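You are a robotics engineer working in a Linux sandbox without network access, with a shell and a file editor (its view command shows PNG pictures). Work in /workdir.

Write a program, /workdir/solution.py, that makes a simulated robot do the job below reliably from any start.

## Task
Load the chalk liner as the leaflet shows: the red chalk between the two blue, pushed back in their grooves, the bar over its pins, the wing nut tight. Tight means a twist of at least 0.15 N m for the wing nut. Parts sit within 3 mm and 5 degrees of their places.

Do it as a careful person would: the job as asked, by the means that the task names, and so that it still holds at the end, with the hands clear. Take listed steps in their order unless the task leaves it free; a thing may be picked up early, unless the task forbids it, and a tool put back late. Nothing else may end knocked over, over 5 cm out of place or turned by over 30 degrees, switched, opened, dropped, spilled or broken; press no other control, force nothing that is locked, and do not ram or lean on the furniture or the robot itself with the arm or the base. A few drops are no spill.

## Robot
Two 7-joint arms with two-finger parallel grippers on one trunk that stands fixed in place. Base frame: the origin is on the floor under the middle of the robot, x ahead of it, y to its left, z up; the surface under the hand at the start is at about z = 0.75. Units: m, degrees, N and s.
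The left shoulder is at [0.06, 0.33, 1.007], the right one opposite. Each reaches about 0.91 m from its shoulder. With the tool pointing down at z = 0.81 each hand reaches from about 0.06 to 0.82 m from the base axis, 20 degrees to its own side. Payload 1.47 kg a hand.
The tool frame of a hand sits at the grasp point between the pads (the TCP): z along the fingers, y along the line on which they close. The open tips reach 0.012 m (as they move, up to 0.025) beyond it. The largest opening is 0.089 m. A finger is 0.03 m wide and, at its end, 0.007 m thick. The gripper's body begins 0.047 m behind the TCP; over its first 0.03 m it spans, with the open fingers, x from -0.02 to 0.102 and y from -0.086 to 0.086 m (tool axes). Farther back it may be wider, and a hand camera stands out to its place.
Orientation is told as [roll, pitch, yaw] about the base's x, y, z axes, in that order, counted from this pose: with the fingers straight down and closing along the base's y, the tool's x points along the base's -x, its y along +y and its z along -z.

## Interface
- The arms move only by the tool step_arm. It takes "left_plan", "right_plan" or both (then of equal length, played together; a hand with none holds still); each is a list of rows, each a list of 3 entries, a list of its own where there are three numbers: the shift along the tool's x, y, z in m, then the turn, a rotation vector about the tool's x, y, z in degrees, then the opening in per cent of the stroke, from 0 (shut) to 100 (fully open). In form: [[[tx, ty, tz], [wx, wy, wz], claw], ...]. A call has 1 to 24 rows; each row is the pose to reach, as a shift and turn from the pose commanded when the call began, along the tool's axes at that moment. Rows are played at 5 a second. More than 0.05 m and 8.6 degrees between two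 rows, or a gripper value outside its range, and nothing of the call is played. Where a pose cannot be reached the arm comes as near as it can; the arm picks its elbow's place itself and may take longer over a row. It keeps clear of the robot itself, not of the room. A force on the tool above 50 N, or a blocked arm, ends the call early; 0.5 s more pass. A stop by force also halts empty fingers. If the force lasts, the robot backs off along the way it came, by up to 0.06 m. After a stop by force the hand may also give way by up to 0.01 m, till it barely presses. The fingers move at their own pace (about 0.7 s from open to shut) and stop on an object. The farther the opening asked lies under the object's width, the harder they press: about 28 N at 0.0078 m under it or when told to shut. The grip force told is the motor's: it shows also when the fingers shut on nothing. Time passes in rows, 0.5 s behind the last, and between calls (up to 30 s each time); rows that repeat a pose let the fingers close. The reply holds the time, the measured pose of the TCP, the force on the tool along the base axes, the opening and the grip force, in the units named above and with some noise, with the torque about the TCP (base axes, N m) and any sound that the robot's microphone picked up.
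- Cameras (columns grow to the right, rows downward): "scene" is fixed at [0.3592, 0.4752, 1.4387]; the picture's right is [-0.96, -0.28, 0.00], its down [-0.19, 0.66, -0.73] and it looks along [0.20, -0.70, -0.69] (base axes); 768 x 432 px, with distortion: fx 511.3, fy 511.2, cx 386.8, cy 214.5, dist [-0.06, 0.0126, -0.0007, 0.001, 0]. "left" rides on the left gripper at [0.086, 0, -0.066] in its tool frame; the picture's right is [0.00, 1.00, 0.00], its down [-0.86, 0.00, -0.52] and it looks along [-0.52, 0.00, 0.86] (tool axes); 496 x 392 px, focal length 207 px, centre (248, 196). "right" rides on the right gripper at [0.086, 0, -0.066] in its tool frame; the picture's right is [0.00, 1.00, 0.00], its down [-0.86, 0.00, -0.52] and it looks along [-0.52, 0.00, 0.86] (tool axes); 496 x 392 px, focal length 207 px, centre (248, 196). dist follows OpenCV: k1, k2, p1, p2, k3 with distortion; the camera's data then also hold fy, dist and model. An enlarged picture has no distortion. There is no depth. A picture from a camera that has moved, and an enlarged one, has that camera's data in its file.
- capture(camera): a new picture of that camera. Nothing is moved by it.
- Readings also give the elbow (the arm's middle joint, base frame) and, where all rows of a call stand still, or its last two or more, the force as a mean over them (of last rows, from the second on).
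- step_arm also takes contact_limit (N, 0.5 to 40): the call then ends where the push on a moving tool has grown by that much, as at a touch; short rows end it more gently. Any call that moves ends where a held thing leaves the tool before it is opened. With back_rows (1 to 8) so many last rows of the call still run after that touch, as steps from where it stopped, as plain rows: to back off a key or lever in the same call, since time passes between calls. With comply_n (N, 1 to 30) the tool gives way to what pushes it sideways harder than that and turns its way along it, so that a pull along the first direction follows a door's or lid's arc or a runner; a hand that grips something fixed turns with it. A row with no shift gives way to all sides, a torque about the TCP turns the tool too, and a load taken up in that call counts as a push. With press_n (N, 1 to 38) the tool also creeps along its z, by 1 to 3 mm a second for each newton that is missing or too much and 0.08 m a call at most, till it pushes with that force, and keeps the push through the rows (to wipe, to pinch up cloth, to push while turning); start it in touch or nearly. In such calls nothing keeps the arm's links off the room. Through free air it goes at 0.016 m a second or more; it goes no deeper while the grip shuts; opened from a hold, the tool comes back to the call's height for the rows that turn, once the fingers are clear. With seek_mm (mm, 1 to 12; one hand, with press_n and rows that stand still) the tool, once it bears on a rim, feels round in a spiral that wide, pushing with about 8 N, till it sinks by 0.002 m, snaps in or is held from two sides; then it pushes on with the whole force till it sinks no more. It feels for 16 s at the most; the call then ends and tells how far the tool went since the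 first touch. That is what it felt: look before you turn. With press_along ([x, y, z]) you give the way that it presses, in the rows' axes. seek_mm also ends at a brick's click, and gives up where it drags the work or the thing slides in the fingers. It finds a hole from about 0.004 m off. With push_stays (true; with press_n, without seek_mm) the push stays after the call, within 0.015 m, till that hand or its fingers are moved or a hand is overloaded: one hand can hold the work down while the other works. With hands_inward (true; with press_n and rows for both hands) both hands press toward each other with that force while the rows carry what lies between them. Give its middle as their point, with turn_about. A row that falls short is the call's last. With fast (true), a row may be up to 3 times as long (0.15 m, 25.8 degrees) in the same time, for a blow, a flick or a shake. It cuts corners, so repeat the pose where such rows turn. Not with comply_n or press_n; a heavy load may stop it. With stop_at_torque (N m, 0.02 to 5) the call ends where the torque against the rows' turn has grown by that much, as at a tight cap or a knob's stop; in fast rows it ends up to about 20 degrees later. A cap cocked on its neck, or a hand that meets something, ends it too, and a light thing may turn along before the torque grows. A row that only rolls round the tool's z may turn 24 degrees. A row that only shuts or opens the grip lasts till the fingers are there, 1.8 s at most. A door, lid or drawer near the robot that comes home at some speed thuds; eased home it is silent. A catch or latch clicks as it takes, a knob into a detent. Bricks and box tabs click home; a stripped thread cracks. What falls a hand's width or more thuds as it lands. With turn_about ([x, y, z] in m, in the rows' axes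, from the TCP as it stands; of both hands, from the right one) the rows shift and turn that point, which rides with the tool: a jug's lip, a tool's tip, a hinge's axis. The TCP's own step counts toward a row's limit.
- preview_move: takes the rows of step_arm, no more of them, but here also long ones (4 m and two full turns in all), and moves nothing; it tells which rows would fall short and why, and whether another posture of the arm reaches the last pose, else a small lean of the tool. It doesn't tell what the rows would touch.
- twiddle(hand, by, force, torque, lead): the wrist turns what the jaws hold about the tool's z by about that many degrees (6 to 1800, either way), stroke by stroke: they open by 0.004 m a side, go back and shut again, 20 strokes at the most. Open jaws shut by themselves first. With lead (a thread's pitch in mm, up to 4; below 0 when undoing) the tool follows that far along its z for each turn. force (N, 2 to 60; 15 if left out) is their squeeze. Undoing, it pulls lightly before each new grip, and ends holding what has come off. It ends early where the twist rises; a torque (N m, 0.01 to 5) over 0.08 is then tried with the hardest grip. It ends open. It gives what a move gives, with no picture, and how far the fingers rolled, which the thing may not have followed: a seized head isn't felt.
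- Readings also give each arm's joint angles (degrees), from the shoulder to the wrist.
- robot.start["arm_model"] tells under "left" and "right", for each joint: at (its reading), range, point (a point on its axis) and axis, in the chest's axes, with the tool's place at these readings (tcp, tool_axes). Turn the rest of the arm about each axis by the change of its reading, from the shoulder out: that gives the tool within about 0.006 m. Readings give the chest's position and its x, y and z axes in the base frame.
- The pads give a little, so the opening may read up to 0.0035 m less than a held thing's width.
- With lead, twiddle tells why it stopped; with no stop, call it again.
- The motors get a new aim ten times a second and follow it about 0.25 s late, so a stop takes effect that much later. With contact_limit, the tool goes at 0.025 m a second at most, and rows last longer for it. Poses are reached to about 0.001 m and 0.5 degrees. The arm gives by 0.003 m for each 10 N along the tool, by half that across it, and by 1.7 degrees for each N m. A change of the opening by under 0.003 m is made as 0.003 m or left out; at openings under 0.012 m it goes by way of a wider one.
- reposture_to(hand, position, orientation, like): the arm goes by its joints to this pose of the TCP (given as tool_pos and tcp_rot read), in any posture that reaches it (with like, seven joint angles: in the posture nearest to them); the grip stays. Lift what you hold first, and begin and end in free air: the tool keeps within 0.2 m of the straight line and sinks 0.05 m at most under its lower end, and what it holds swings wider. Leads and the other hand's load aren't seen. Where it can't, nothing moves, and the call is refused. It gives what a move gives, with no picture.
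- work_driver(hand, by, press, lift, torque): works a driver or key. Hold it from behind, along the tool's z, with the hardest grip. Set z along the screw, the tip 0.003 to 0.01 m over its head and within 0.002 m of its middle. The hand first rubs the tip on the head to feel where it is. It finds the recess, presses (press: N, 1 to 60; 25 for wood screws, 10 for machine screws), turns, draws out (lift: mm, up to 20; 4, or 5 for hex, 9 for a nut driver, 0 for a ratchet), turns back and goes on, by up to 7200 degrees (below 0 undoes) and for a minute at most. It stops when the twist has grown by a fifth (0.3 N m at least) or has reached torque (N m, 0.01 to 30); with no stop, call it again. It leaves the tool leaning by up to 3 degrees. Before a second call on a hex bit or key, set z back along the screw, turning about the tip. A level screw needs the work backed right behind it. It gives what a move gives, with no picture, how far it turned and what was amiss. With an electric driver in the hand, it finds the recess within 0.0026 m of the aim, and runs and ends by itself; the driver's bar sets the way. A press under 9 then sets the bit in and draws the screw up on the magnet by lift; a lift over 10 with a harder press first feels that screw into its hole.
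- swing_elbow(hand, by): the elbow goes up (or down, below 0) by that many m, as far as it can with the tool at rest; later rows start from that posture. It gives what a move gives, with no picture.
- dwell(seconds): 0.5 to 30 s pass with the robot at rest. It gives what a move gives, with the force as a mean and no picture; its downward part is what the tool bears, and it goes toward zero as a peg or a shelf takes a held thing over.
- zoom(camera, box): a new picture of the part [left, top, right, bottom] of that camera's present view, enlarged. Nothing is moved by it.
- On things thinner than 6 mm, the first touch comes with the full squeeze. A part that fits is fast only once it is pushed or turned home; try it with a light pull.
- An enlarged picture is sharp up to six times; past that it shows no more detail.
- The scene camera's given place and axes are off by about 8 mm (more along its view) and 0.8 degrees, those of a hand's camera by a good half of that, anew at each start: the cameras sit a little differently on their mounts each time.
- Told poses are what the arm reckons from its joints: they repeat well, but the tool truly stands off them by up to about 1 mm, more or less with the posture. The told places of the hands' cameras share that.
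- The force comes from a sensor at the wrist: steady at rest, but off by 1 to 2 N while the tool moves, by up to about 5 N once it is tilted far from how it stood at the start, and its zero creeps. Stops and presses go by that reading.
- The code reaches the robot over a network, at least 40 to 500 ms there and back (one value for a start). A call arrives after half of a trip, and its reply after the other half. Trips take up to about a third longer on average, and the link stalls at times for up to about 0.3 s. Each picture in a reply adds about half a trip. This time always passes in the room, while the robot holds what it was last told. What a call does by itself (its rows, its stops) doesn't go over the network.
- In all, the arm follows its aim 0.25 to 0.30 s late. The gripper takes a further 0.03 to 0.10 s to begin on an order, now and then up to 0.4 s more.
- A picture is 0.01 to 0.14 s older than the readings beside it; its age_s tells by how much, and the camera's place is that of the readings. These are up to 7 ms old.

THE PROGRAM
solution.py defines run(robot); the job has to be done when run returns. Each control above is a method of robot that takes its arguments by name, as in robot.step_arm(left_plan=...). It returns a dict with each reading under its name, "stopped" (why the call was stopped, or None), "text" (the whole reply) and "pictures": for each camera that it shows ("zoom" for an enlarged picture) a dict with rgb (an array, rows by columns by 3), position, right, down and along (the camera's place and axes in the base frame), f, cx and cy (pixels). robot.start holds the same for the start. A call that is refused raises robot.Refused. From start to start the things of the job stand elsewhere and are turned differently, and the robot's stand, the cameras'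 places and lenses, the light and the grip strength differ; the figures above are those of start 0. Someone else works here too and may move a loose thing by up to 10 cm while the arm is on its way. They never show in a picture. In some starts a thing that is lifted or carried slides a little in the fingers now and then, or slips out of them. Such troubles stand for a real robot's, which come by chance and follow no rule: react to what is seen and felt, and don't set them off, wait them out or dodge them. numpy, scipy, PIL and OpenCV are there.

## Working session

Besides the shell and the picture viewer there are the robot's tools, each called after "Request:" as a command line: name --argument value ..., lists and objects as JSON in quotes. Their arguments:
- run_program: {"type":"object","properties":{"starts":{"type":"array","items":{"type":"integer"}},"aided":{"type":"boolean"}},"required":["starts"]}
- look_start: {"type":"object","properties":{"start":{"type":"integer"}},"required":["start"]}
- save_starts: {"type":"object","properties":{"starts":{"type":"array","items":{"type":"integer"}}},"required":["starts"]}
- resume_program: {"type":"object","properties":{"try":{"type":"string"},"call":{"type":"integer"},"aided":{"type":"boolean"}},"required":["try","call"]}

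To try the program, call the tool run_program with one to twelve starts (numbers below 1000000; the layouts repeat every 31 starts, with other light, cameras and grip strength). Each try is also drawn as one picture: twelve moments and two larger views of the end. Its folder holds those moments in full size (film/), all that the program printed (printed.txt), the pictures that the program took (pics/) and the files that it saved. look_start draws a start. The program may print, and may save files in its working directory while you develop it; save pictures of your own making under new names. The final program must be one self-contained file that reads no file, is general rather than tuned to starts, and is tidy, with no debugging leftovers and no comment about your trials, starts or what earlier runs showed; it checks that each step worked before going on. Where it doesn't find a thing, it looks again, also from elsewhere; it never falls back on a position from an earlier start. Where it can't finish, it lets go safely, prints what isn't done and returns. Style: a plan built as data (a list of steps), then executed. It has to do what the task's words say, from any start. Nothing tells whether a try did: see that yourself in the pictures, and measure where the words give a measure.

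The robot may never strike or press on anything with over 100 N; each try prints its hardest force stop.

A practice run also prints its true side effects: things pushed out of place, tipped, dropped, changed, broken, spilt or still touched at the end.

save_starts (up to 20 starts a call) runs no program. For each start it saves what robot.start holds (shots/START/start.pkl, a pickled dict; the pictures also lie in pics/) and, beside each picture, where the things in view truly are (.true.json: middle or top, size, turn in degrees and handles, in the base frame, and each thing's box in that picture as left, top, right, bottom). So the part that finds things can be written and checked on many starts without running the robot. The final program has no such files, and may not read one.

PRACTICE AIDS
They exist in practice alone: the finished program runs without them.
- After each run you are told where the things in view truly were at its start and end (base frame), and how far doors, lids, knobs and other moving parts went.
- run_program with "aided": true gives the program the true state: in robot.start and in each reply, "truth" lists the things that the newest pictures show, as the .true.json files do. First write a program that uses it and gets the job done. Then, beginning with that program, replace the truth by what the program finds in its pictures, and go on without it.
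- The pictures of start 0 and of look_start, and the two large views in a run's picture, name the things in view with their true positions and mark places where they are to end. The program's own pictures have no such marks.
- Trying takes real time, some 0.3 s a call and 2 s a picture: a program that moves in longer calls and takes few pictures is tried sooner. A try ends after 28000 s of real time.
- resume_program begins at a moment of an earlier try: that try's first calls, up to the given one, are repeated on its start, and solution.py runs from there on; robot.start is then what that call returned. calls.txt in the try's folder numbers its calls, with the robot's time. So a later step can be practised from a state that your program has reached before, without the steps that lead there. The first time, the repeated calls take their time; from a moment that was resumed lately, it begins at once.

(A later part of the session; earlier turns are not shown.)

```bash
cd /workdir; cat dev/src/g_steps.py dev/src/z_plan.py; cat dev/hooks.py
```

```text
# ------------------------------------------------------------------------------ the steps

def find_board(cell):
    """The board's rough pose, from the first pictures or else from pictures taken for it."""
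    pictures = cell.robot.start["pictures"]
    views = [View(pictures["scene"])] + [View(pictures[hand.side], None, hand.opening) for hand in cell.hands]
    found = find_mat(views, TABLE_ABOUT + BOARD_THICKNESS + MAT_TOP)
    for hand in cell.hands:
        if found.score < 0.25:
            hand.go(tool_pose((0.5, -0.15 * hand.sense, 1.05), -90 * hand.sense), 10 * MM)
            views.append(hand.picture())
            cell.parked.discard(hand)
            cell.park(hand)
            found = find_mat(views, TABLE_ABOUT + BOARD_THICKNESS + MAT_TOP)
    if found.score < 0.25:
        raise Setback("the board with its green mat is nowhere to be seen")
    cell.board = found.pose


def prepare(cell, side):
    """Calibrates a hand: its camera on the mat's edges, its height by a touch on the table."""
    hand = getattr(cell, side)
    hand.mount, hand.asked = np.eye(4), STROKE
    over = cell.board[:3, 3] + (-0.03, 0, 0.17)
    first = tool_pose(over, azimuth(over - hand.shoulder) - 40 * hand.sense)
    cell.travel(hand, hand.drawn_in(first), 10 * MM)
    views = []
    for quarter in range(4):
        if quarter:
            hand.spin(90 * hand.sense)
        hand.rest(2)
        views.append(hand.picture())
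    rough = find_mat(views, cell.board[2, 3] + MAT_TOP)
    if rough.score < 0.25:
        raise Setback("the mat is not under the hand")
    cell.board, hand.asked = rough.pose, 0

    spot = apply(cell.board, (-0.15, 0, 0))
    spot[2] = TABLE_ABOUT + tip_reach(0)
    touch = tool_pose(spot, azimuth(spot - hand.shoulder) + 90 * hand.sense)
    cell.travel(hand, raised(touch, 0.03))
    touched = hand.feel(raised(touch, -0.03), 2.5)
    top = hand.place[2] - tip_reach(0) + BOARD_THICKNESS
    hand.go(raised(hand.pose, 0.05), 10 * MM)
    if not touched:
        raise Setback("the table was not felt")

    hand.mount, cell.board, miss = calibrate(views, raised(cell.board, top - cell.board[2, 3]))
    if miss > 0.5:
        raise Setback("the pictures of the mat do not agree")
    for part in cell.parts:
        if part.pose is None:
            found = cell.candidates(part, views)
            part.pose = found[0].pose if found and found[0].score > 0.4 else None


def on_holder(cell, part, seat):
    """How the part lies off its seat: its shift along the holder's axes, and its angle."""
    if part.pose is None:
        return np.full(3, np.inf), np.inf
    poses = [part.tidy(inv(cell.holder.pose) @ part.pose) @ symmetry for symmetry in part.symmetries]
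    return poses[0][:3, 3] - seat[:3, 3], min(norm(rotvec(inv(seat) @ pose)) for pose in poses)


def head_view(cell, hand):
    """A close picture of the holder's head and what is on it; brings the holder's pose up to date."""
    holder = cell.holder
    view = hand.close_up(apply(holder.pose, box((-58, 58), (-108, 30), (5, 32)) * MM))
    for angle in (0, -9, 9, -18, 18):
        found = cell.fit(holder, [view], holder.pose @ NUT_SEAT @ turn(z=angle) @ inv(NUT_SEAT), RESTING)
        if found.score > GOOD_FIT:
            cell.update(holder, found.pose)
            return view
    raise Setback("the holder is no longer where it was")


def aim(cell, pose):
    """Brings what is carried to a pose in the holder's frame, correcting by what the camera sees."""
    hand = cell.load.hand
    for _ in range(3):
        check_load(cell, head_view(cell, hand))
        tool = cell.holder.pose @ pose @ inv(cell.load.held)
        distance, angle = hand.off(tool)
        if distance > 0.4 * MM or angle > 0.7:
            hand.go(tool, 0.5 * MM, step=5 * MM)
        if distance < 2 * MM and angle < 2:
            return


def lower(cell, pose, force, step):
    """Lowers what is carried to a pose in the holder's frame; tells how far above it that ended."""
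    hand = cell.load.hand
    tool = cell.holder.pose @ pose @ inv(cell.load.held)
    hand.feel(raised(hand.pose, tool[2, 3] - hand.place[2]), force, step)
    return hand.place[2] - tool[2, 3]


def seen_at(cell, part, seat):
    """Whether a fresh look shows the part near its seat; brings its pose up to date."""
    if norm(on_holder(cell, part, seat)[0]) > 30 * MM:
        return False
    hand = cell.look_at(apply(cell.holder.pose, (0, -45 * MM, HOLDER_TOP)), LOOKING_HEIGHT)
    return cell.still_there(part, head_view(cell, hand))


def ready_holder(cell):
    """Finds the holder, takes off it what has fallen onto it, and sees that it is within reach."""
    cell.locate(cell.holder)
    for part, placed in ((cell.nut, nut_is_on), (cell.bar, bar_is_on)):
        for _ in range(3):
            if part.pose is None or gap(part.shape, part.pose, HOLDER, cell.holder.pose) > 3 * MM or placed(cell):
                break
            cell.locate(part)
            if gap(part.shape, part.pose, HOLDER, cell.holder.pose) <= 3 * MM and not placed(cell):
                set_aside(cell, part)
    draw_holder_in(cell)


def draw_holder_in(cell):
    """Slides the holder nearer by its handle if it lies where no hand could turn the nut."""
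    def spare(pose):
        return max(hand.spare_reach(tool_pose(apply(pose, (0, STUD_Y, 0.085)), 0)) for hand in cell.hands)

    holder, goal = cell.holder, cell.holder.pose
    if spare(goal) > 12 * MM:
        return
    while spare(goal) < 22 * MM:
        goal = frame(-5 * MM * X) @ goal
    move = plan(cell, holder, holder.pose, [goal])
    if not move:
        raise Setback("the holder lies out of reach")
    hand, grip, _ = move
    held = straddle(cell, holder, hand, grip)
    shut(hand, holder, grip, grip.hold.width - 6 * MM)
    hand.feel(frame(goal[:3, 3] - holder.pose[:3, 3]) @ hand.pose, 10)
    cell.update(holder, hand.pose @ held)
    hand.jaws(grip.opening)
    hand.go(raised(hand.pose, HOVER), 5 * MM, step=10 * MM)
    cell.locate(holder)


def push_back(cell, chalk, seat, short):
    """Pushes a chalk along its groove with the side of the shut fingers."""
    seat = cell.holder.pose @ seat
    for hand, yaw in product(cell.hands, (180, 0)):
        home = seat @ shift(-CHALK_HALF - FINGER_HALF + MM, 0, tip_reach(0) - 4 * MM) @ turn(z=yaw) @ DOWN
        start = frame(-seat[:3, 0] * (short + 9 * MM)) @ home
        if hand.can(raised(start, HOVER)) and hand.can(home):
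            hand.asked = 0
            cell.travel(hand, raised(start, HOVER))
            if not hand.feel(start, 3):
                hand.feel(home, 8, step=2 * MM)
                chalk.pose = seat
                hand.go(start)
            hand.go(raised(start, HOVER), 5 * MM)
            return
    raise Setback(f"no hand reaches the end of the {chalk.name}")


def chalk_is_in(cell, groove):
    """Whether the chalk lies right back in its groove; one that lies short of that is pushed back."""
    chalk, seat = cell.chalks[groove], CHALK_SEATS[groove]
    for _ in range(3):
        if not seen_at(cell, chalk, seat):
            return False
        (aside, along, up), angle = on_holder(cell, chalk, seat)
        if abs(aside) > 2 * MM or abs(up) > 2 * MM or angle > 3.5 or along > 1.5 * MM:
            return False
        if along > (-2.2 if cell.clamped else -1.3) * MM:
            return True
        if cell.clamped:
            stroke(cell, LOOSENING)
        push_back(cell, chalk, seat, -along)
    return False


def seat_chalk(cell, groove):
    """Lays a chalk in its groove a little short of the end, and slides it back."""
    chalk = cell.chalks[groove]
    if chalk_is_in(cell, groove):
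        return
    if chalk.pose is None or norm(on_holder(cell, chalk, CHALK_SEATS[groove])[0]) < 30 * MM:
        cell.locate(chalk)
        if chalk_is_in(cell, groove):
            return
    if norm(on_holder(cell, cell.bar, BAR_SEAT)[0]) < 10 * MM:
        if nut_is_on(cell):
            raise Setback(f"the {chalk.name} is out of its groove under the screwed-on bar")
        cell.locate(cell.bar)
        set_aside(cell, cell.bar)
    seat = fetch(cell, chalk, [CHALK_SEATS[groove] @ end for end in chalk.symmetries], lambda grip: grip.cost < 3)
    hand, short = cell.load.hand, shift(y=-5 * MM) @ seat
    cell.travel(hand, cell.holder.pose @ raised(short, 22 * MM) @ inv(cell.load.held))
    aim(cell, raised(short, 9 * MM))
    if lower(cell, raised(short, 0.6 * MM), 2.5, 2 * MM) > 2 * MM:
        raise Setback(f"the {chalk.name} does not go into its groove")
    check_load(cell, head_view(cell, hand))
    along = on_holder(cell, chalk, seat)[0][1]
    hand.feel(frame(cell.holder.pose[:3, 1] * (0.8 * MM - along)) @ hand.pose, 5, step=1.5 * MM)
    let_go(cell)
    if not chalk_is_in(cell, groove):
        raise Setback(f"the {chalk.name} does not lie in its groove")


def bar_is_on(cell):
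    if not seen_at(cell, cell.bar, BAR_SEAT):
        return False
    off, angle = on_holder(cell, cell.bar, BAR_SEAT)
    return norm(off[:2]) < 2 * MM and abs(off[2]) < 1.8 * MM and angle < 3


def seat_bar(cell):
    """Lowers the bar over the stud and the pins, its wide side to the chalks, and lets it down."""
    if bar_is_on(cell):
        return
    fetch(cell, cell.bar, [raised(BAR_SEAT, 4 * MM)], lambda grip: grip.cost < 1.5)
    over = raised(BAR_SEAT, STUD_TOP + 4 * MM + BAR_HALF[2] - BAR_SEAT[2, 3])
    hand = cell.load.hand
    cell.travel(hand, cell.holder.pose @ raised(over, 8 * MM) @ inv(cell.load.held))
    for _ in range(4):
        aim(cell, over)
        if lower(cell, raised(BAR_SEAT, -MM), 3, 2 * MM) < 7 * MM:
            break
        hand.go(cell.holder.pose @ over @ inv(cell.load.held), step=5 * MM)
    else:
        raise Setback("the bar does not go over its pins")
    let_go(cell)
    cell.bar.pose = cell.holder.pose @ BAR_SEAT
    if not bar_is_on(cell):
        raise Setback("the bar does not lie flat over its pins")


def check_chalks(cell):
    for groove, chalk in enumerate(cell.chalks):
        if not chalk_is_in(cell, groove):
            raise Setback(f"the {chalk.name} is not back in its groove")


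# ---- the wing nut

WRIST_RANGE = 150               # strokes keep the wrist within so many degrees of its middle
WINGS_FREE = 50 * MM            # the opening at which the fingers pass round the wings
# A kind of stroke: its angle (clockwise), the angle of each row, the push that keeps the loose holder
# from turning along, and the twist that ends it (N m).  Tightening goes to twice the twist asked for.
Stroke = namedtuple("Stroke", "angle step press twist")
RUNNING, TIGHTENING, LOOSENING = Stroke(180, 20, 12, 0.12), Stroke(180, 8, 28, 0.30), Stroke(-60, 5, 35, 0.8)


def nut_height(cell):
    return on_holder(cell, cell.nut, NUT_SEAT)[0][2]


def nut_is_on(cell):
    """Whether a fresh look shows the nut upright on the stud."""
    if norm(on_holder(cell, cell.nut, NUT_SEAT)[0]) > 20 * MM:
        return False
    return on_stud(cell, cell.look_at(cell.nut.place, LOOKING_HEIGHT))


def on_stud(cell, hand):
    """Whether the hand's camera shows the nut on the stud; brings its height and turn up to date."""
    def on_axis(height, pose):
        seat = cell.holder.pose @ raised(NUT_SEAT, height)
        return seat @ turn(z=azimuth(pose[:3, 0]) - azimuth(seat[:3, 0]))

    head_view(cell, hand)
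    highest = STUD_TOP - NUT_SEAT[2, 3]
    guess = on_axis(np.clip(nut_height(cell), 0, highest), cell.nut.pose)
    view = hand.close_up(around(NUT, guess, 8 * MM))
    found = fit([view], NUT, guess, (1.2, 1.2, 2, 1.5, 1.5, 20), cell.things(cell.nut)[1:], brass)
    # One picture tells the distance least well: slide the fit along the line of sight onto the stud.
    ray = unit(apply(found.pose, NUT.middle) - view.eye)
    place = found.pose[:3, 3] + ray * ((guess - found.pose)[:2, 3] @ ray[:2]) / (ray[:2] @ ray[:2] + 0.08)
    off = apply(inv(cell.holder.pose @ NUT_SEAT), place)
    if found.score < 0.4 or norm(off[:2]) > 2 * MM or off[2] > highest + 1.5 * MM or found.pose[2, 2] < 0.99:
        return False
    cell.nut.pose = on_axis(off[2], found.pose)
    return True


def start_nut(cell):
    """Sets the nut on the stud; where the thread does not take, it tries a little to either side."""
    if nut_is_on(cell):
        return
    cell.clamped = False
    fetch(cell, cell.nut, [NUT_START @ turn(z=yaw) for yaw in range(0, 360, 30)], square_pinch)
    hand = cell.load.hand
    start = min((NUT_START @ turn(z=yaw) for yaw in range(0, 360, 5)),
                key=lambda seat: abs(hand.wrist_at(cell.holder.pose @ seat @ inv(cell.load.held)) + 120))
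    cell.travel(hand, cell.holder.pose @ raised(start, 12 * MM) @ inv(cell.load.held))
    for aside in (0, 1.3, -1.3, 2.6, -2.6):
        aim(cell, start @ shift(aside * MM, 0, 4 * MM))
        if thread_takes(cell, start):
            break
        hand.move(raised(hand.pose, 5 * MM))
    else:
        raise Setback("the nut does not take the thread")
    cell.nut.pose, cell.load = hand.pose @ cell.load.held, None
    hand.jaws(WINGS_FREE)
    if not on_stud(cell, hand):
        raise Setback("the nut has not stayed on the stud")


def square_pinch(grip):
    return grip.hold is Nut.pinch and grip.held[2, 2] < -0.999 and abs(grip.held[0, 3]) < MM


def thread_takes(cell, start):
    """Lowers the nut onto the stud, turns it a little and tries it with a light pull."""
    def inch(way):
        hand.play([(Z * way, np.zeros(3))] * 4)

    hand = cell.load.hand
    hand.rest()
    free_air = hand.force[2]
    if lower(cell, raised(start, -6 * MM), 2, 1.5 * MM) < MM:
        return False
    hand.spin(50, 10, press_n=4, stop_at_torque=RUNNING.twist, turn_about=cell.load.held[:3, 3].tolist())
    seated = hand.place[2]
    for _ in range(12):
        inch(-MM)
        if hand.force[2] < free_air - 0.5:
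            inch(MM)
            return True
        if hand.place[2] > seated + 2 * MM:
            break
    return False


def take_wings(cell, way):
    """Shuts the fingers on the wings of the nut on the stud, the wrist ready for a stroke that way."""
    def pinch(hand):
        place = apply(cell.nut.pose, Nut.pinch.point) + (tip_reach(0) - 2.8 * MM) * Z
        return min((tool_pose(place, azimuth(cell.nut.pose[:3, 0]) + half) for half in (0, 180)),
                   key=lambda tool: abs(way * hand.wrist_at(tool) + WRIST_RANGE - 95))

    def check(hand):
        if not on_stud(cell, hand):
            raise Setback("the nut is not on the stud")

    hand = max(cell.hands, key=lambda hand: min(hand.spare_reach(pinch(hand)), 20 * MM)
               + 12 * MM * (hand not in cell.parked))
    hand.asked = WINGS_FREE
    if hand.off(pinch(hand))[0] > 9 * MM:
        cell.travel(hand, raised(pinch(hand), HOVER))
        check(hand)
        hand.feel(pinch(hand), 3)
    else:
        hand.spin(hand.wrist_at(pinch(hand)) - hand.wrist_at(hand.pose))
        hand.go(pinch(hand))
    check(hand)
    tool = pinch(hand)
    if hand.off(tool)[0] > 0.4 * MM or hand.off(tool)[1] > 1.5:
        hand.go(tool, 0.6 * MM, step=4 * MM)
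    hand.jaws(0)
    if not hand.holding or hand.opening > 4.5 * MM:
        hand.jaws(WINGS_FREE)
        raise Setback("the fingers did not shut on the wings")
    return hand


def stroke(cell, kind):
    """Turns the nut by one stroke and gives the angle; notes whether the twist ended it."""
    way = np.sign(kind.angle)
    hand = take_wings(cell, way)
    held, start = inv(hand.pose) @ cell.nut.pose, hand.wrist
    hand.rest(5, press_n=kind.press)
    stopped = hand.spin(way * min(abs(kind.angle), WRIST_RANGE - way * hand.wrist), kind.step,
                        press_n=kind.press, stop_at_torque=kind.twist)
    cell.clamped = "torque" in (stopped or "")
    hand.ease()
    cell.nut.pose, angle = hand.pose @ held, hand.wrist - start
    hand.jaws(WINGS_FREE)
    hand.move(raised(hand.pose, 5 * MM))
    return angle


def run_nut_down(cell):
    """Screws the nut on lightly till it stands just above the bar."""
    for _ in range(30):
        if cell.clamped or nut_height(cell) < 1.6 * MM:
            return
        stroke(cell, RUNNING)
    raise Setback("the nut does not run down the stud")


def tighten(cell):
    """Turns the nut till the twist is reached, and makes sure that it is reached again at once."""
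    reached = False
    for _ in range(20):
        if stroke(cell, TIGHTENING) < 25 and reached and cell.clamped:
            return
        reached = cell.clamped
    raise Setback("the nut does not come tight")


def check_all(cell):
    """The last look: every part in its place."""
    check_chalks(cell)
    if not bar_is_on(cell):
        raise Setback("the bar does not lie flat over its pins")
    if not cell.clamped or not nut_is_on(cell) or nut_height(cell) > 2 * MM:
        raise Setback("the nut is not tight on the bar")


def hands_clear(cell):
    for hand in cell.hands:
        cell.park(hand)


def make_safe(cell):
    """After a setback: sets down what is still held, frees the hands and looks for what fell."""
    load = cell.load
    if load and load.hand.holding:
        try:
            if load.part is not cell.nut or norm(on_holder(cell, cell.nut, NUT_START)[0]) > 10 * MM:
                carry_to_table(cell)
        finally:
            set_down(cell)
        return
    cell.load = None
    for hand in cell.hands:
        if hand.place[2] < TABLE_ABOUT + 0.1:
            hand.move(raised(hand.pose, HOVER), 10 * MM)
    if load:
        cell.locate(load.part)


# ------------------------------------------------------------------------------- the plan

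# After a setback the plan goes on from the step named by resume; steps that are done only look.
Step = namedtuple("Step", "name action arguments setbacks resume")
READY = "the holder found and clear"

PLAN = [
    Step("the board found", find_board, (), 1, None),
    Step("the left hand calibrated", prepare, ("left",), 2, None),
    Step("the right hand calibrated", prepare, ("right",), 2, None),
    Step(READY, ready_holder, (), 5, None),
    Step("a blue chalk back in the far groove", seat_chalk, (2,), 8, READY),
    Step("the red chalk back in the middle groove", seat_chalk, (1,), 8, READY),
    Step("a blue chalk back in the near groove", seat_chalk, (0,), 8, READY),
    Step("the bar over its pins", seat_bar, (), 10, READY),
    Step("the chalks still right back", check_chalks, (), 3, READY),
    Step("the wing nut on its thread", start_nut, (), 12, READY),
    Step("the wing nut run down", run_nut_down, (), 5, READY),
    Step("the chalks right back before they are clamped", check_chalks, (), 3, READY),
    Step("the wing nut tight", tighten, (), 4, READY),
    Step("every part seen in its place", check_all, (), 2, READY),
    Step("the hands clear", hands_clear, (), 2, None),
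]


def attempt(action, *arguments):
    """Carries out an action; tells whether it went through."""
    try:
        action(*arguments)
    except Setback as setback:
        print("  setback:", setback)
        return False
    return True


def run(robot):
    cell, names = Cell(robot), [step.name for step in PLAN]
    setbacks, number = Counter(), 0
    while number < len(PLAN):
        step = PLAN[number]
        if attempt(step.action, cell, *step.arguments):
            print("done:", step.name)
            number += 1
            continue
        setbacks[step.name] += 1
        attempt(make_safe, cell)
        if setbacks[step.name] > step.setbacks:
            attempt(hands_clear, cell)
            print("NOT DONE:", "; ".join(names[number:]))
            return
        number = names.index(step.resume or step.name)


# ======== development hooks ========
import pickle, time, traceback
LOG=[]; NOW=[0.0]; TRUTH=[None]; CELL=[None]
def _p6(p): return ' '.join('%.1f'%v for v in np.r_[p[:3,3]*1000,rotvec(p)])
def say(*a): print('[%6.1f]'%NOW[0],*a,flush=True)
_read=Hand.read
def read(self,reply):
    _read(self,reply); NOW[0]=reply.get('time',NOW[0])
    for l in reply.get('text','').split('\n'):
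        if l.startswith(self.side+' hand') and ('reach' in l or 'short' in l): say('SHORT',l[:200],self.joints)
        if l.startswith('sound') or 'microphone' in l: say('SOUND',l[:200])
    if self.stopped: say('STOP',self.side,self.stopped[:110],'at',(self.place*1000).round(1),'F',self.force,'M',self.moment)
Hand.read=read
_view=Hand._view
def view_(self,pic):
    v=_view(self,pic); v.n=len(LOG)
    c=CELL[0]
    LOG.append(dict(t=NOW[0],side=self.side,mount=self.mount,w=self.opening,pic={**{k:pic[k] for k in pic if k!='rgb'},'jpg':cv2.imencode('.jpg',pic['rgb'],[1,96])[1]},fits=[],
        board=c.board,parts=[p.pose for p in c.parts]))
    return v
Hand._view=view_
_cinit=Cell.__init__
def cinit(self,robot): _cinit(self,robot); CELL[0]=self
Cell.__init__=cinit
_NAMES={id(HOLDER):'HOLDER',id(CHALK):'CHALK',id(BAR):'BAR',id(NUT):'NUT',id(MAT):'MAT'}
_fit=fit
def fit(views,shape,pose,slack,*a,**k):
    f=_fit(views,shape,pose,slack,*a,**k)
    if len(views)==1 and hasattr(views[0],'n'): LOG[views[0].n]['fits'].append((_NAMES[id(shape)],pose,tuple(slack),f.pose,f.score,f.count))
    return f
_st=Cell.still_there
def st(self,part,view,*a):
    old=part.pose; n0=len(LOG[view.n]['fits']); r=_st(self,part,view,*a); fs=max(LOG[view.n]['fits'][n0:],key=lambda f:f[4])
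    say('  see',part.name,'#%d'%view.n,r,'score %.2f n %d'%fs[4:6],'moved',((part.pose-old)[:3,3]*1000).round(1),'at',_p6(part.pose)); return r
Cell.still_there=st
_cf=Cell.confirm
def cf(self,part):
    r=_cf(self,part); say('  confirm',part.name,'#%d'%(len(LOG)-1),r,'best %.2f'%max([f[4] for f in LOG[-1]['fits']] or [0]),_p6(part.pose)); return r
Cell.confirm=cf
_cl=check_load
def check_load(cell,view=None):
    _cl(cell,view); say('  held #%d'%(len(LOG)-1),_p6(cell.load.held),'score',['%.2f'%f[4] for f in LOG[-1]['fits'][-2:]],'w %.1f'%(cell.load.hand.opening*1000),np.round(cell.load.hand.joints))
_pick=straddle
def straddle(cell,part,hand,grip):
    say('pick',part.name,hand.side,'cost %.2f'%grip.cost,'w %.1f'%(grip.hold.width*1000),'tool',(grip.tool[:3,3]*1000).round(1),'z',grip.tool[:3,2].round(2),'x',grip.tool[:3,0].round(2),'held',_p6(grip.held),np.round(hand.joints)); return _pick(cell,part,hand,grip)
_pd=put_down
def put_down(cell,goal):
    t=goal@inv(cell.load.held); say('put_down',_p6(goal),'tool z',t[:3,2].round(2),'x',t[:3,0].round(2),'wrist_at %.0f'%cell.load.hand.wrist_at(t)); _pd(cell,goal)
_dr=scoop
def scoop(cell,part): say('scoop',part.name); _dr(cell,part)
_oh=on_holder
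def on_holder(cell,part,seat):
    r=_oh(cell,part,seat)
    if norm(r[0])<0.03: say('  on_holder',part.name,(r[0]*1000).round(2),'%.1f'%r[1])
    return r
_lo=lower
def lower(*a):
    r=_lo(*a); say('  lower ended %.1f above'%(r*1000)); return r
_pb=push_back
def push_back(cell,chalk,seat,short): say('push_back',chalk.name,short); _pb(cell,chalk,seat,short)
_spin=Hand.spin
def spin(self,angle,*a,**k):
    w,z=self.wrist,self.place.copy(); r=_spin(self,angle,*a,**k)
    say('  spin %.0f'%angle,{n:v for n,v in k.items() if n!='turn_about'},'wrist %.0f -> %.0f'%(w,self.wrist),'moved',((self.place-z)*1000).round(2),'z %.1f'%(self.place[2]*1000),'F',self.force,'M',self.moment,'w %.1f'%(self.opening*1000)); return r
Hand.spin=spin
_rp=Hand.reposture
def rp(self,goal): q=self.joints; _rp(self,goal); say('  reposture',self.side,q,'->',self.joints)
Hand.reposture=rp
_os=on_stud
def on_stud(cell,hand):
    r=_os(cell,hand); fs=LOG[-1]['fits'][-1]; say('  on_stud #%d'%(len(LOG)-1),r,'score %.2f n %d'%fs[4:6],_p6(inv(cell.holder.pose@NUT_SEAT)@fs[3]),'h %.2f'%(inv(cell.holder.pose@NUT_SEAT)@cell.nut.pose*1000)[2,3],'holder',_p6(cell.holder.pose)); return r
_hv=head_view
def head_view(cell,hand):
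    old=cell.holder.pose; v=_hv(cell,hand); fs=LOG[-1]['fits'][-1]
    say('  see holder #%d'%v.n,'score %.2f n %d'%fs[4:6],'moved',((cell.holder.pose-old)[:3,3]*1000).round(1),'at',_p6(cell.holder.pose)); return v
_play=Hand.play
def play(self,rows,**k):
    r=_play(self,rows,**k)
    if CELL[0] and CELL[0].load and CELL[0].load.part is CELL[0].nut and norm(rows[-1][0])<0.002 and norm(rows[-1][1])<0.01: say('    play',(rows[-1][0]*1000).round(2),'z %.1f'%(self.place[2]*1000),'F',self.force)
    return r
Hand.play=play
_ease=Hand.ease
def ease(self): _ease(self); say('    ease z %.1f'%(self.place[2]*1000),'F',self.force,'M',self.moment)
Hand.ease=ease
_at=attempt
def attempt(action,*a):
    say('==',action.__name__,a[1:]); return _at(action,*a)
_run=run
def run(robot):
    np.set_printoptions(suppress=True,linewidth=200)
    try: _run(robot)
    except Exception: traceback.print_exc(); print(traceback.format_exc())
    finally: pickle.dump(LOG,open('log.pkl','wb'))
```

```bash
cd /workdir; ls runs | tail -12; grep -v on_holder runs/030_start28/printed.txt | grep -A200 "== run_nut_down" | cut -c1-230 | head -120
```

```text
026_start21
026_start27
026_start6
026_start9
027_start9
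028_start9
029_start9
030_start14
030_start18
030_start22
030_start28
031_start18
[ 434.9] == run_nut_down ()
[ 436.6]   spin -0 {} wrist -57 -> -57 moved [ 0.   0.  -0.1] z 832.7 F [-0.6  0.5 -0.2] M [-0.07 -0.09  0.  ] w 49.9
[ 437.7]   see holder #70 score 0.66 n 253 moved [0.  0.2 0.1] at 674.0 -124.7 763.2 -0.4 -0.1 1.1
[ 437.7]   on_stud #71 True score 0.64 n 187 -0.2 1.2 7.9 0.2 -0.3 99.4 h 6.71 holder 674.0 -124.7 763.2 -0.4 -0.1 1.1
[ 445.9]   spin 180 {'press_n': 12, 'stop_at_torque': 0.12} wrist -58 -> 109 moved [ 0.7  0.1 -0.6] z 832.5 F [-4.6 -1.9 11.4] M [-0.11  0.    0.02] w 2.8
[ 448.5]     ease z 832.6 F [1.  1.5 1.8] M [-0.04 -0.18  0.02]
[ 453.3]   spin -180 {} wrist 108 -> -60 moved [0.1 0.1 0.3] z 836.8 F [-0.5  0.3 -0.5] M [-0.04 -0.07 -0.01] w 49.9
[ 454.2]   see holder #72 score 0.65 n 236 moved [0.7 0.3 0. ] at 674.7 -124.4 763.2 -0.4 -0.2 0.8
[ 454.2]   on_stud #73 True score 0.64 n 200 -0.2 1.2 7.4 0.5 0.0 -79.6 h 6.17 holder 674.7 -124.4 763.2 -0.4 -0.2 0.8
[ 462.4]   spin 180 {'press_n': 12, 'stop_at_torque': 0.12} wrist -60 -> 105 moved [ 1.   0.6 -0.8] z 831.3 F [-5.7 -1.7 11.9] M [-0.07  0.09  0.02] w 2.8
[ 463.7]     ease z 831.3 F [-0.7  0.4  2.7] M [-0.06 -0.05  0.02]
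[ 468.8]   spin -180 {} wrist 105 -> -62 moved [ 0.8  0.3 -0.3] z 833.5 F [-0.9  0.5 -0.4] M [-0.07 -0.12  0.  ] w 49.9
[ 469.9]   see holder #74 score 0.66 n 253 moved [ 0.7  0.7 -0.1] at 675.4 -123.7 763.1 -0.3 -0.1 0.5
[ 469.9]   on_stud #75 True score 0.61 n 145 -0.3 1.2 6.8 0.1 -0.3 101.2 h 5.59 holder 675.4 -123.7 763.1 -0.3 -0.1 0.5
[ 478.1]   spin 180 {'press_n': 12, 'stop_at_torque': 0.12} wrist -62 -> 103 moved [ 0.3  0.9 -0.5] z 830.8 F [-5.9 -1.3 11.3] M [-0.04  0.02  0.03] w 2.8
[ 480.8]     ease z 830.8 F [-0.2  1.2  1.9] M [-0.07 -0.13  0.01]
[ 486.1]   spin -180 {} wrist 103 -> -64 moved [-0.4  0.1 -1.1] z 833.6 F [-0.9  0.7 -1. ] M [-0.11 -0.11 -0.01] w 49.9
[ 487.0]   see holder #76 score 0.68 n 208 moved [ 0.5 -0.5  0.1] at 675.9 -124.2 763.2 -0.4 -0.3 0.5
[ 487.0]   on_stud #77 True score 0.57 n 167 -0.3 1.3 6.3 -0.1 0.2 -78.5 h 4.90 holder 675.9 -124.2 763.2 -0.4 -0.3 0.5
[ 494.5]   spin 180 {'press_n': 12, 'stop_at_torque': 0.12} wrist -64 -> 101 moved [ 0.5  1.  -0.8] z 830.5 F [-6.8 -1.4 12.1] M [-0.16  0.04  0.03] w 2.8
[ 495.8]     ease z 830.5 F [-1.7  0.1  3.3] M [-0.06 -0.11  0.02]
[ 501.0]   spin -180 {} wrist 101 -> -66 moved [ 0.2 -0.3  0.6] z 833.1 F [-0.7  0.7 -0.4] M [-0.12 -0.09  0.01] w 50.5
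[ 501.9]   see holder #78 score 0.66 n 220 moved [ 1.1  0.9 -0.2] at 677.0 -123.2 763.0 -0.2 0.5 0.8
[ 501.9]   on_stud #79 True score 0.62 n 189 -0.5 1.3 5.5 -0.9 -1.1 101.7 h 4.21 holder 677.0 -123.2 763.0 -0.2 0.5 0.8
[ 510.1]   spin 180 {'press_n': 12, 'stop_at_torque': 0.12} wrist -67 -> 98 moved [ 0.7  1.6 -0.6] z 829.6 F [-7.9 -0.3 12.4] M [-0.17  0.04  0.01] w 2.8
[ 511.4]     ease z 829.6 F [0.1 2.5 2.6] M [-0.06 -0.17  0.01]
[ 516.4]   spin -180 {} wrist 98 -> -69 moved [ 0.1 -0.8  0.3] z 832.1 F [-0.8  1.2 -0.8] M [-0.17 -0.11  0.01] w 49.6
[ 517.4]   see holder #80 score 0.63 n 179 moved [ 1.6 -0.4  0.1] at 678.6 -123.6 763.2 -0.1 0.2 0.4
[ 517.4]   on_stud #81 True score 0.62 n 187 -0.8 1.2 4.6 -0.3 -0.3 -77.8 h 3.26 holder 678.6 -123.6 763.2 -0.1 0.2 0.4
[ 524.8]   spin 180 {'press_n': 12, 'stop_at_torque': 0.12} wrist -69 -> 96 moved [ 1.2  2.4 -0.4] z 829.0 F [-6.3  1.6 11. ] M [-0.07 -0.04  0.01] w 2.8
[ 526.1]     ease z 829.0 F [-1.4  3.1  2.8] M [-0.01 -0.16  0.01]
[ 531.7]   spin -180 {} wrist 96 -> -70 moved [-0.5 -0.6 -1.2] z 830.0 F [-0.9  1.  -0.8] M [-0.15 -0.13  0.  ] w 49.9
[ 532.6]   see holder #82 score 0.67 n 214 moved [ 1.5  0.8 -0.1] at 680.1 -122.8 763.1 -0.2 0.6 -0.1
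[ 532.6]   on_stud #83 True score 0.59 n 145 -0.7 1.3 4.6 -0.6 -0.4 102.8 h 3.22 holder 680.1 -122.8 763.1 -0.2 0.6 -0.1
[ 542.4]   spin 180 {'press_n': 12, 'stop_at_torque': 0.12} wrist -70 -> 94 moved [ 1.   2.7 -0.7] z 828.1 F [-4.4  1.6 10.6] M [-0.22 -0.09  0.01] w 2.8
[ 543.7]     ease z 828.2 F [0.2 1.9 3.4] M [-0.14 -0.18  0.01]
[ 550.0]   spin -181 {} wrist 95 -> -73 moved [0.4 0.1 0.3] z 828.5 F [-1.3  0.8 -0.8] M [-0.11 -0.19  0.  ] w 49.6
[ 550.9]   see holder #84 score 0.62 n 219 moved [2.8 0.9 0.2] at 682.9 -122.0 763.2 -0.3 0.6 -0.6
[ 550.9]   on_stud #85 True score 0.59 n 145 -0.7 1.2 4.0 0.5 -0.5 -76.7 h 2.71 holder 682.9 -122.0 763.2 -0.3 0.6 -0.6
[ 558.2]   spin 180 {'press_n': 12, 'stop_at_torque': 0.12} wrist -72 -> 93 moved [ 0.5  2.1 -0.4] z 828.4 F [-4.9  0.5 11. ] M [-0.03 -0.05  0.02] w 2.8
[ 560.9]     ease z 828.4 F [0.4 2.7 2.1] M [-0.02 -0.17  0.01]
[ 566.0]   spin -180 {} wrist 93 -> -74 moved [ 0.2 -0.7 -0.1] z 831.2 F [-0.5  0.4 -0.1] M [-0.07 -0.06  0.  ] w 49.6
[ 566.9]   see holder #86 score 0.66 n 208 moved [ 1.7  0.5 -0.1] at 684.6 -121.4 763.1 -0.2 0.5 -1.1
[ 566.9]   on_stud #87 True score 0.58 n 145 -0.7 1.4 3.6 -0.3 -0.4 103.4 h 2.10 holder 684.6 -121.4 763.1 -0.2 0.5 -1.1
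[ 575.3]   spin 180 {'press_n': 12, 'stop_at_torque': 0.12} wrist -74 -> 92 moved [ 0.5  1.  -0.4] z 827.8 F [-3.1  1.1  9.8] M [-0.04 -0.09  0.01] w 2.8
[ 577.9]     ease z 827.8 F [0.9 2.5 2.4] M [-0.03 -0.16  0.  ]
done: the wing nut run down
[ 580.2] == check_chalks ()
[ 582.5]   see holder #88 score 0.66 n 384 moved [5.2 1.1 0. ] at 689.7 -120.3 763.2 -0.2 0.2 -2.0
[ 582.5]   see blue chalk #88 True score 0.70 n 77 moved [-0.1 -2.5 -0.2] at 652.4 -184.8 778.2 -0.0 -0.0 -92.2
[ 582.5] push_back blue chalk 0.00377164565757053
[ 599.3]   see holder #89 score 0.63 n 305 moved [-0.4  0.4  0.1] at 689.3 -119.9 763.2 -0.3 -0.2 -2.1
[ 599.3]   see blue chalk #89 True score 0.72 n 76 moved [-0.3 -0.8 -0.2] at 651.7 -181.3 778.2 -0.0 0.0 88.0
[ 600.7]   see holder #90 score 0.70 n 296 moved [ 0.2 -0.4 -0. ] at 689.5 -120.3 763.2 -0.4 -0.2 -2.0
[ 600.7]   see red chalk #90 True score 0.93 n 76 moved [-0.3 -0.4 -0.1] at 687.2 -182.9 778.2 0.0 0.0 -91.8
[ 602.1]   see holder #91 score 0.69 n 314 moved [0.  0.2 0. ] at 689.5 -120.1 763.2 -0.4 -0.2 -2.1
[ 602.1]   see blue chalk #91 True score 0.86 n 66 moved [ 0.8 -1.1 -0.1] at 722.9 -185.0 778.2 -0.0 0.0 87.0
[ 602.1] push_back blue chalk 0.0017612440922665507
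[ 615.5]   see holder #92 score 0.61 n 327 moved [-0.3  0.6 -0. ] at 689.1 -119.5 763.2 -0.3 -0.2 -1.4
[ 615.5]   see blue chalk #92 True score 0.76 n 74 moved [ 0.  -0.8 -0.5] at 722.6 -183.1 778.2 -0.0 0.0 88.0
done: the chalks right back before they are clamped
[ 615.5] == tighten ()
[ 617.4]   see holder #93 score 0.62 n 300 moved [ 0.7 -0.7 -0. ] at 689.8 -120.2 763.2 -0.5 -0.1 -1.6
[ 617.4]   on_stud #94 True score 0.62 n 206 -0.3 0.6 2.2 0.4 0.2 -75.9 h 1.41 holder 689.8 -120.2 763.2 -0.5 -0.1 -1.6
[ 621.1]   see holder #95 score 0.62 n 241 moved [-0.2  0.2  0.1] at 689.6 -120.0 763.2 -0.4 0.5 -1.5
[ 621.1]   on_stud #96 True score 0.59 n 145 -0.6 1.2 3.1 0.7 -0.5 -75.9 h 1.81 holder 689.6 -120.0 763.2 -0.4 0.5 -1.5
[ 633.1]   spin 180 {'press_n': 28, 'stop_at_torque': 0.3} wrist -76 -> 89 moved [ 1.1  1.4 -1.9] z 825.6 F [-11.2  -1.   27.9] M [-0.39  0.13  0.  ] w 2.8
[ 637.1]     ease z 825.9 F [1.1 1.7 2.7] M [-0.17 -0.14  0.04]
[ 642.3]   spin -180 {} wrist 89 -> -77 moved [ 0.1  0.1 -0.2] z 828.4 F [-1.1  1.  -0.2] M [-0.14 -0.16  0.  ] w 50.5
[ 643.3]   see holder #97 score 0.67 n 191 moved [ 1.  -0.3 -0.2] at 690.6 -120.3 763.1 -0.5 0.2 -0.1
[ 643.3]   on_stud #98 True score 0.58 n 145 -0.5 0.8 2.3 -0.5 0.1 103.1 h 1.49 holder 690.6 -120.3 763.1 -0.5 0.2 -0.1
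[ 653.6]   spin 180 {'press_n': 28, 'stop_at_torque': 0.3} wrist -77 -> 89 moved [ 0.8  1.6 -2.6] z 825.1 F [-10.8  -1.4  26.6] M [-0.16  0.12  0.  ] w 3.1
[ 657.5]     ease z 825.5 F [1.1 1.9 3.1] M [-0.09 -0.19  0.01]
[ 663.0]   spin -180 {} wrist 89 -> -77 moved [1.  0.2 0.8] z 826.9 F [-0.9  0.7  0. ] M [-0.1  -0.12 -0.02] w 49.6
[ 664.0]   see holder #99 score 0.67 n 208 moved [3.  0.6 0.1] at 693.7 -119.7 763.1 -0.4 0.4 0.3
[ 664.0]   on_stud #100 True score 0.59 n 145 -0.6 1.1 1.9 0.5 -0.5 -77.5 h 0.80 holder 693.7 -119.7 763.1 -0.4 0.4 0.3
[ 674.3] STOP right stopped in row 22 (right hand): the torque grew by the amount asked; the commanded pose is now the measured on at [ 697.1 -129.8  824.9] F [-3.1 -0.1  3. ] M [-0.13 -0.04 -0.05]
[ 674.3]   spin 180 {'press_n': 28, 'stop_at_torque': 0.3} wrist -77 -> 72 moved [ 0.6  2.  -1.7] z 824.9 F [-3.1 -0.1  3. ] M [-0.13 -0.04 -0.05] w 2.8
[ 674.3]     ease z 824.9 F [-3.1 -0.1  3. ] M [-0.13 -0.04 -0.05]
[ 679.9]   spin -180 {} wrist 72 -> -94 moved [-1.2  1.3 -0.1] z 829.0 F [-0.8  0.2 -0.3] M [-0.03 -0.11 -0.01] w 49.6
[ 680.8]   see holder #101 score 0.63 n 272 moved [ 3.7  2.7 -0.3] at 697.4 -117.0 762.9 0.1 -0.3 1.0
[ 680.8]   on_stud #102 True score 0.62 n 187 -0.5 0.4 2.0 0.1 0.6 120.6 h 1.45 holder 697.4 -117.0 762.9 0.1 -0.3 1.0
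[ 688.7] STOP right stopped in row 3 (right hand): the torque grew by the amount asked; the commanded pose is now the measured one at [ 700.6 -128.   826.7] F [-3.1  0.3  1.7] M [-0.08 -0.09 -0.01]
[ 688.7]   spin 180 {'press_n': 28, 'stop_at_torque': 0.3} wrist -96 -> -89 moved [ 2.5  1.8 -0.1] z 826.7 F [-3.1  0.3  1.7] M [-0.08 -0.09 -0.01] w 2.8
[ 688.7]     ease z 826.7 F [-3.1  0.3  1.7] M [-0.08 -0.09 -0.01]
done: the wing nut tight
[ 691.1] == check_all ()
[ 694.1]   see holder #103 score 0.59 n 306 moved [2.7 1.4 0.3] at 700.1 -115.6 763.2 -0.3 -0.3 3.6
[ 694.1]   see blue chalk #103 True score 0.75 n 76 moved [0.2 0.1 0. ] at 668.9 -180.3 778.2 -0.0 0.0 94.1
[ 695.5]   see holder #104 score 0.73 n 328 moved [-0.1 -0.1 -0. ] at 700.0 -115.7 763.2 -0.3 -0.4 3.7
[ 695.5]   see red chalk #104 True score 0.94 n 76 moved [0.3 0.2 0.1] at 704.3 -178.0 778.2 0.0 0.0 -86.0
[ 696.9]   see holder #105 score 0.73 n 323 moved [-0.3 -0.  -0. ] at 699.8 -115.7 763.2 -0.3 -0.3 3.7
[ 696.9]   see blue chalk #105 True score 0.94 n 64 moved [-0.2  1.1 -0.1] at 738.5 -175.0 778.2 0.0 -0.0 93.2
[ 698.3]   see holder #106 score 0.72 n 327 moved [ 0.  -0.1 -0. ] at 699.8 -115.9 763.2 -0.3 -0.4 3.7
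[ 698.3]   see bar #106 True score 0.79 n 185 moved [-0.2  0.3 -0.1] at 701.1 -138.2 787.2 0.2 0.0 4.1
[ 699.9]   see holder #107 score 0.68 n 401 moved [ 0.3  0.7 -0.1] at 700.1 -115.2 763.1 -0.2 -0.3 3.8
[ 699.9]   on_stud #108 True score 0.59 n 215 -0.1 -0.0 2.7 0.7 -0.7 111.9 h 2.62 holder 700.1 -115.2 763.1 -0.2 -0.3 3.8
  setback: the nut is not tight on the bar
[ 699.9] == make_safe ()
[ 699.9] == ready_holder ()
[ 701.6]   confirm holder #109 True best 0.67 700.0 -115.4 762.6 -0.1 -0.1 3.7
[ 703.8]   see holder #110 score 0.69 n 350 moved [-0.1 -0.5  0.6] at 699.9 -115.9 763.2 -0.4 -0.2 3.7
[ 703.8]   on_stud #111 True score 0.57 n 182 -0.2 0.6 3.3 0.6 -0.4 111.6 h 2.19 holder 699.9 -115.9 763.2 -0.4 -0.2 3.7
[ 705.9]   see holder #112 score 0.71 n 301 moved [-0.   0.3 -0.1] at 699.9 -115.6 763.1 -0.3 -0.3 3.7
[ 705.9]   see bar #112 True score 0.83 n 176 moved [-0. -0. -0.] at 701.2 -137.9 787.2 0.2 0.0 4.1
done: the holder found and clear
[ 705.9] == seat_chalk (2,)
[ 708.0]   see holder #113 score 0.70 n 296 moved [-0.4 -0.2  0. ] at 699.5 -115.8 763.2 -0.3 -0.3 3.7
[ 708.0]   see blue chalk #113 True score 0.95 n 64 moved [ 0. -0. -0.] at 738.2 -175.0 778.2 0.0 -0.0 93.1
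done: a blue chalk back in the far groove
[ 708.0] == seat_chalk (1,)
[ 709.4]   see holder #114 score 0.70 n 306 moved [ 0.4 -0.1 -0. ] at 699.9 -115.8 763.2 -0.3 -0.3 3.7
[ 709.4]   see red chalk #114 True score 0.90 n 76 moved [-0. -0. -0.] at 704.2 -178.1 778.2 0.0 0.0 -86.0
done: the red chalk back in the middle groove
[ 709.4] == seat_chalk (0,)
[ 711.1]   see holder #115 score 0.71 n 306 moved [-0.  -0.1 -0. ] at 699.8 -115.9 763.1 -0.3 -0.3 3.7
[ 711.1]   see blue chalk #115 True score 0.74 n 75 moved [-0.1  0.1  0.1] at 668.7 -180.7 778.1 -0.0 0.0 94.0
done: a blue chalk back in the near groove
[ 711.1] == seat_bar ()
[ 712.5]   see holder #116 score 0.71 n 306 moved [-0.1  0.4  0. ] at 699.8 -115.6 763.2 -0.3 -0.3 3.7
```

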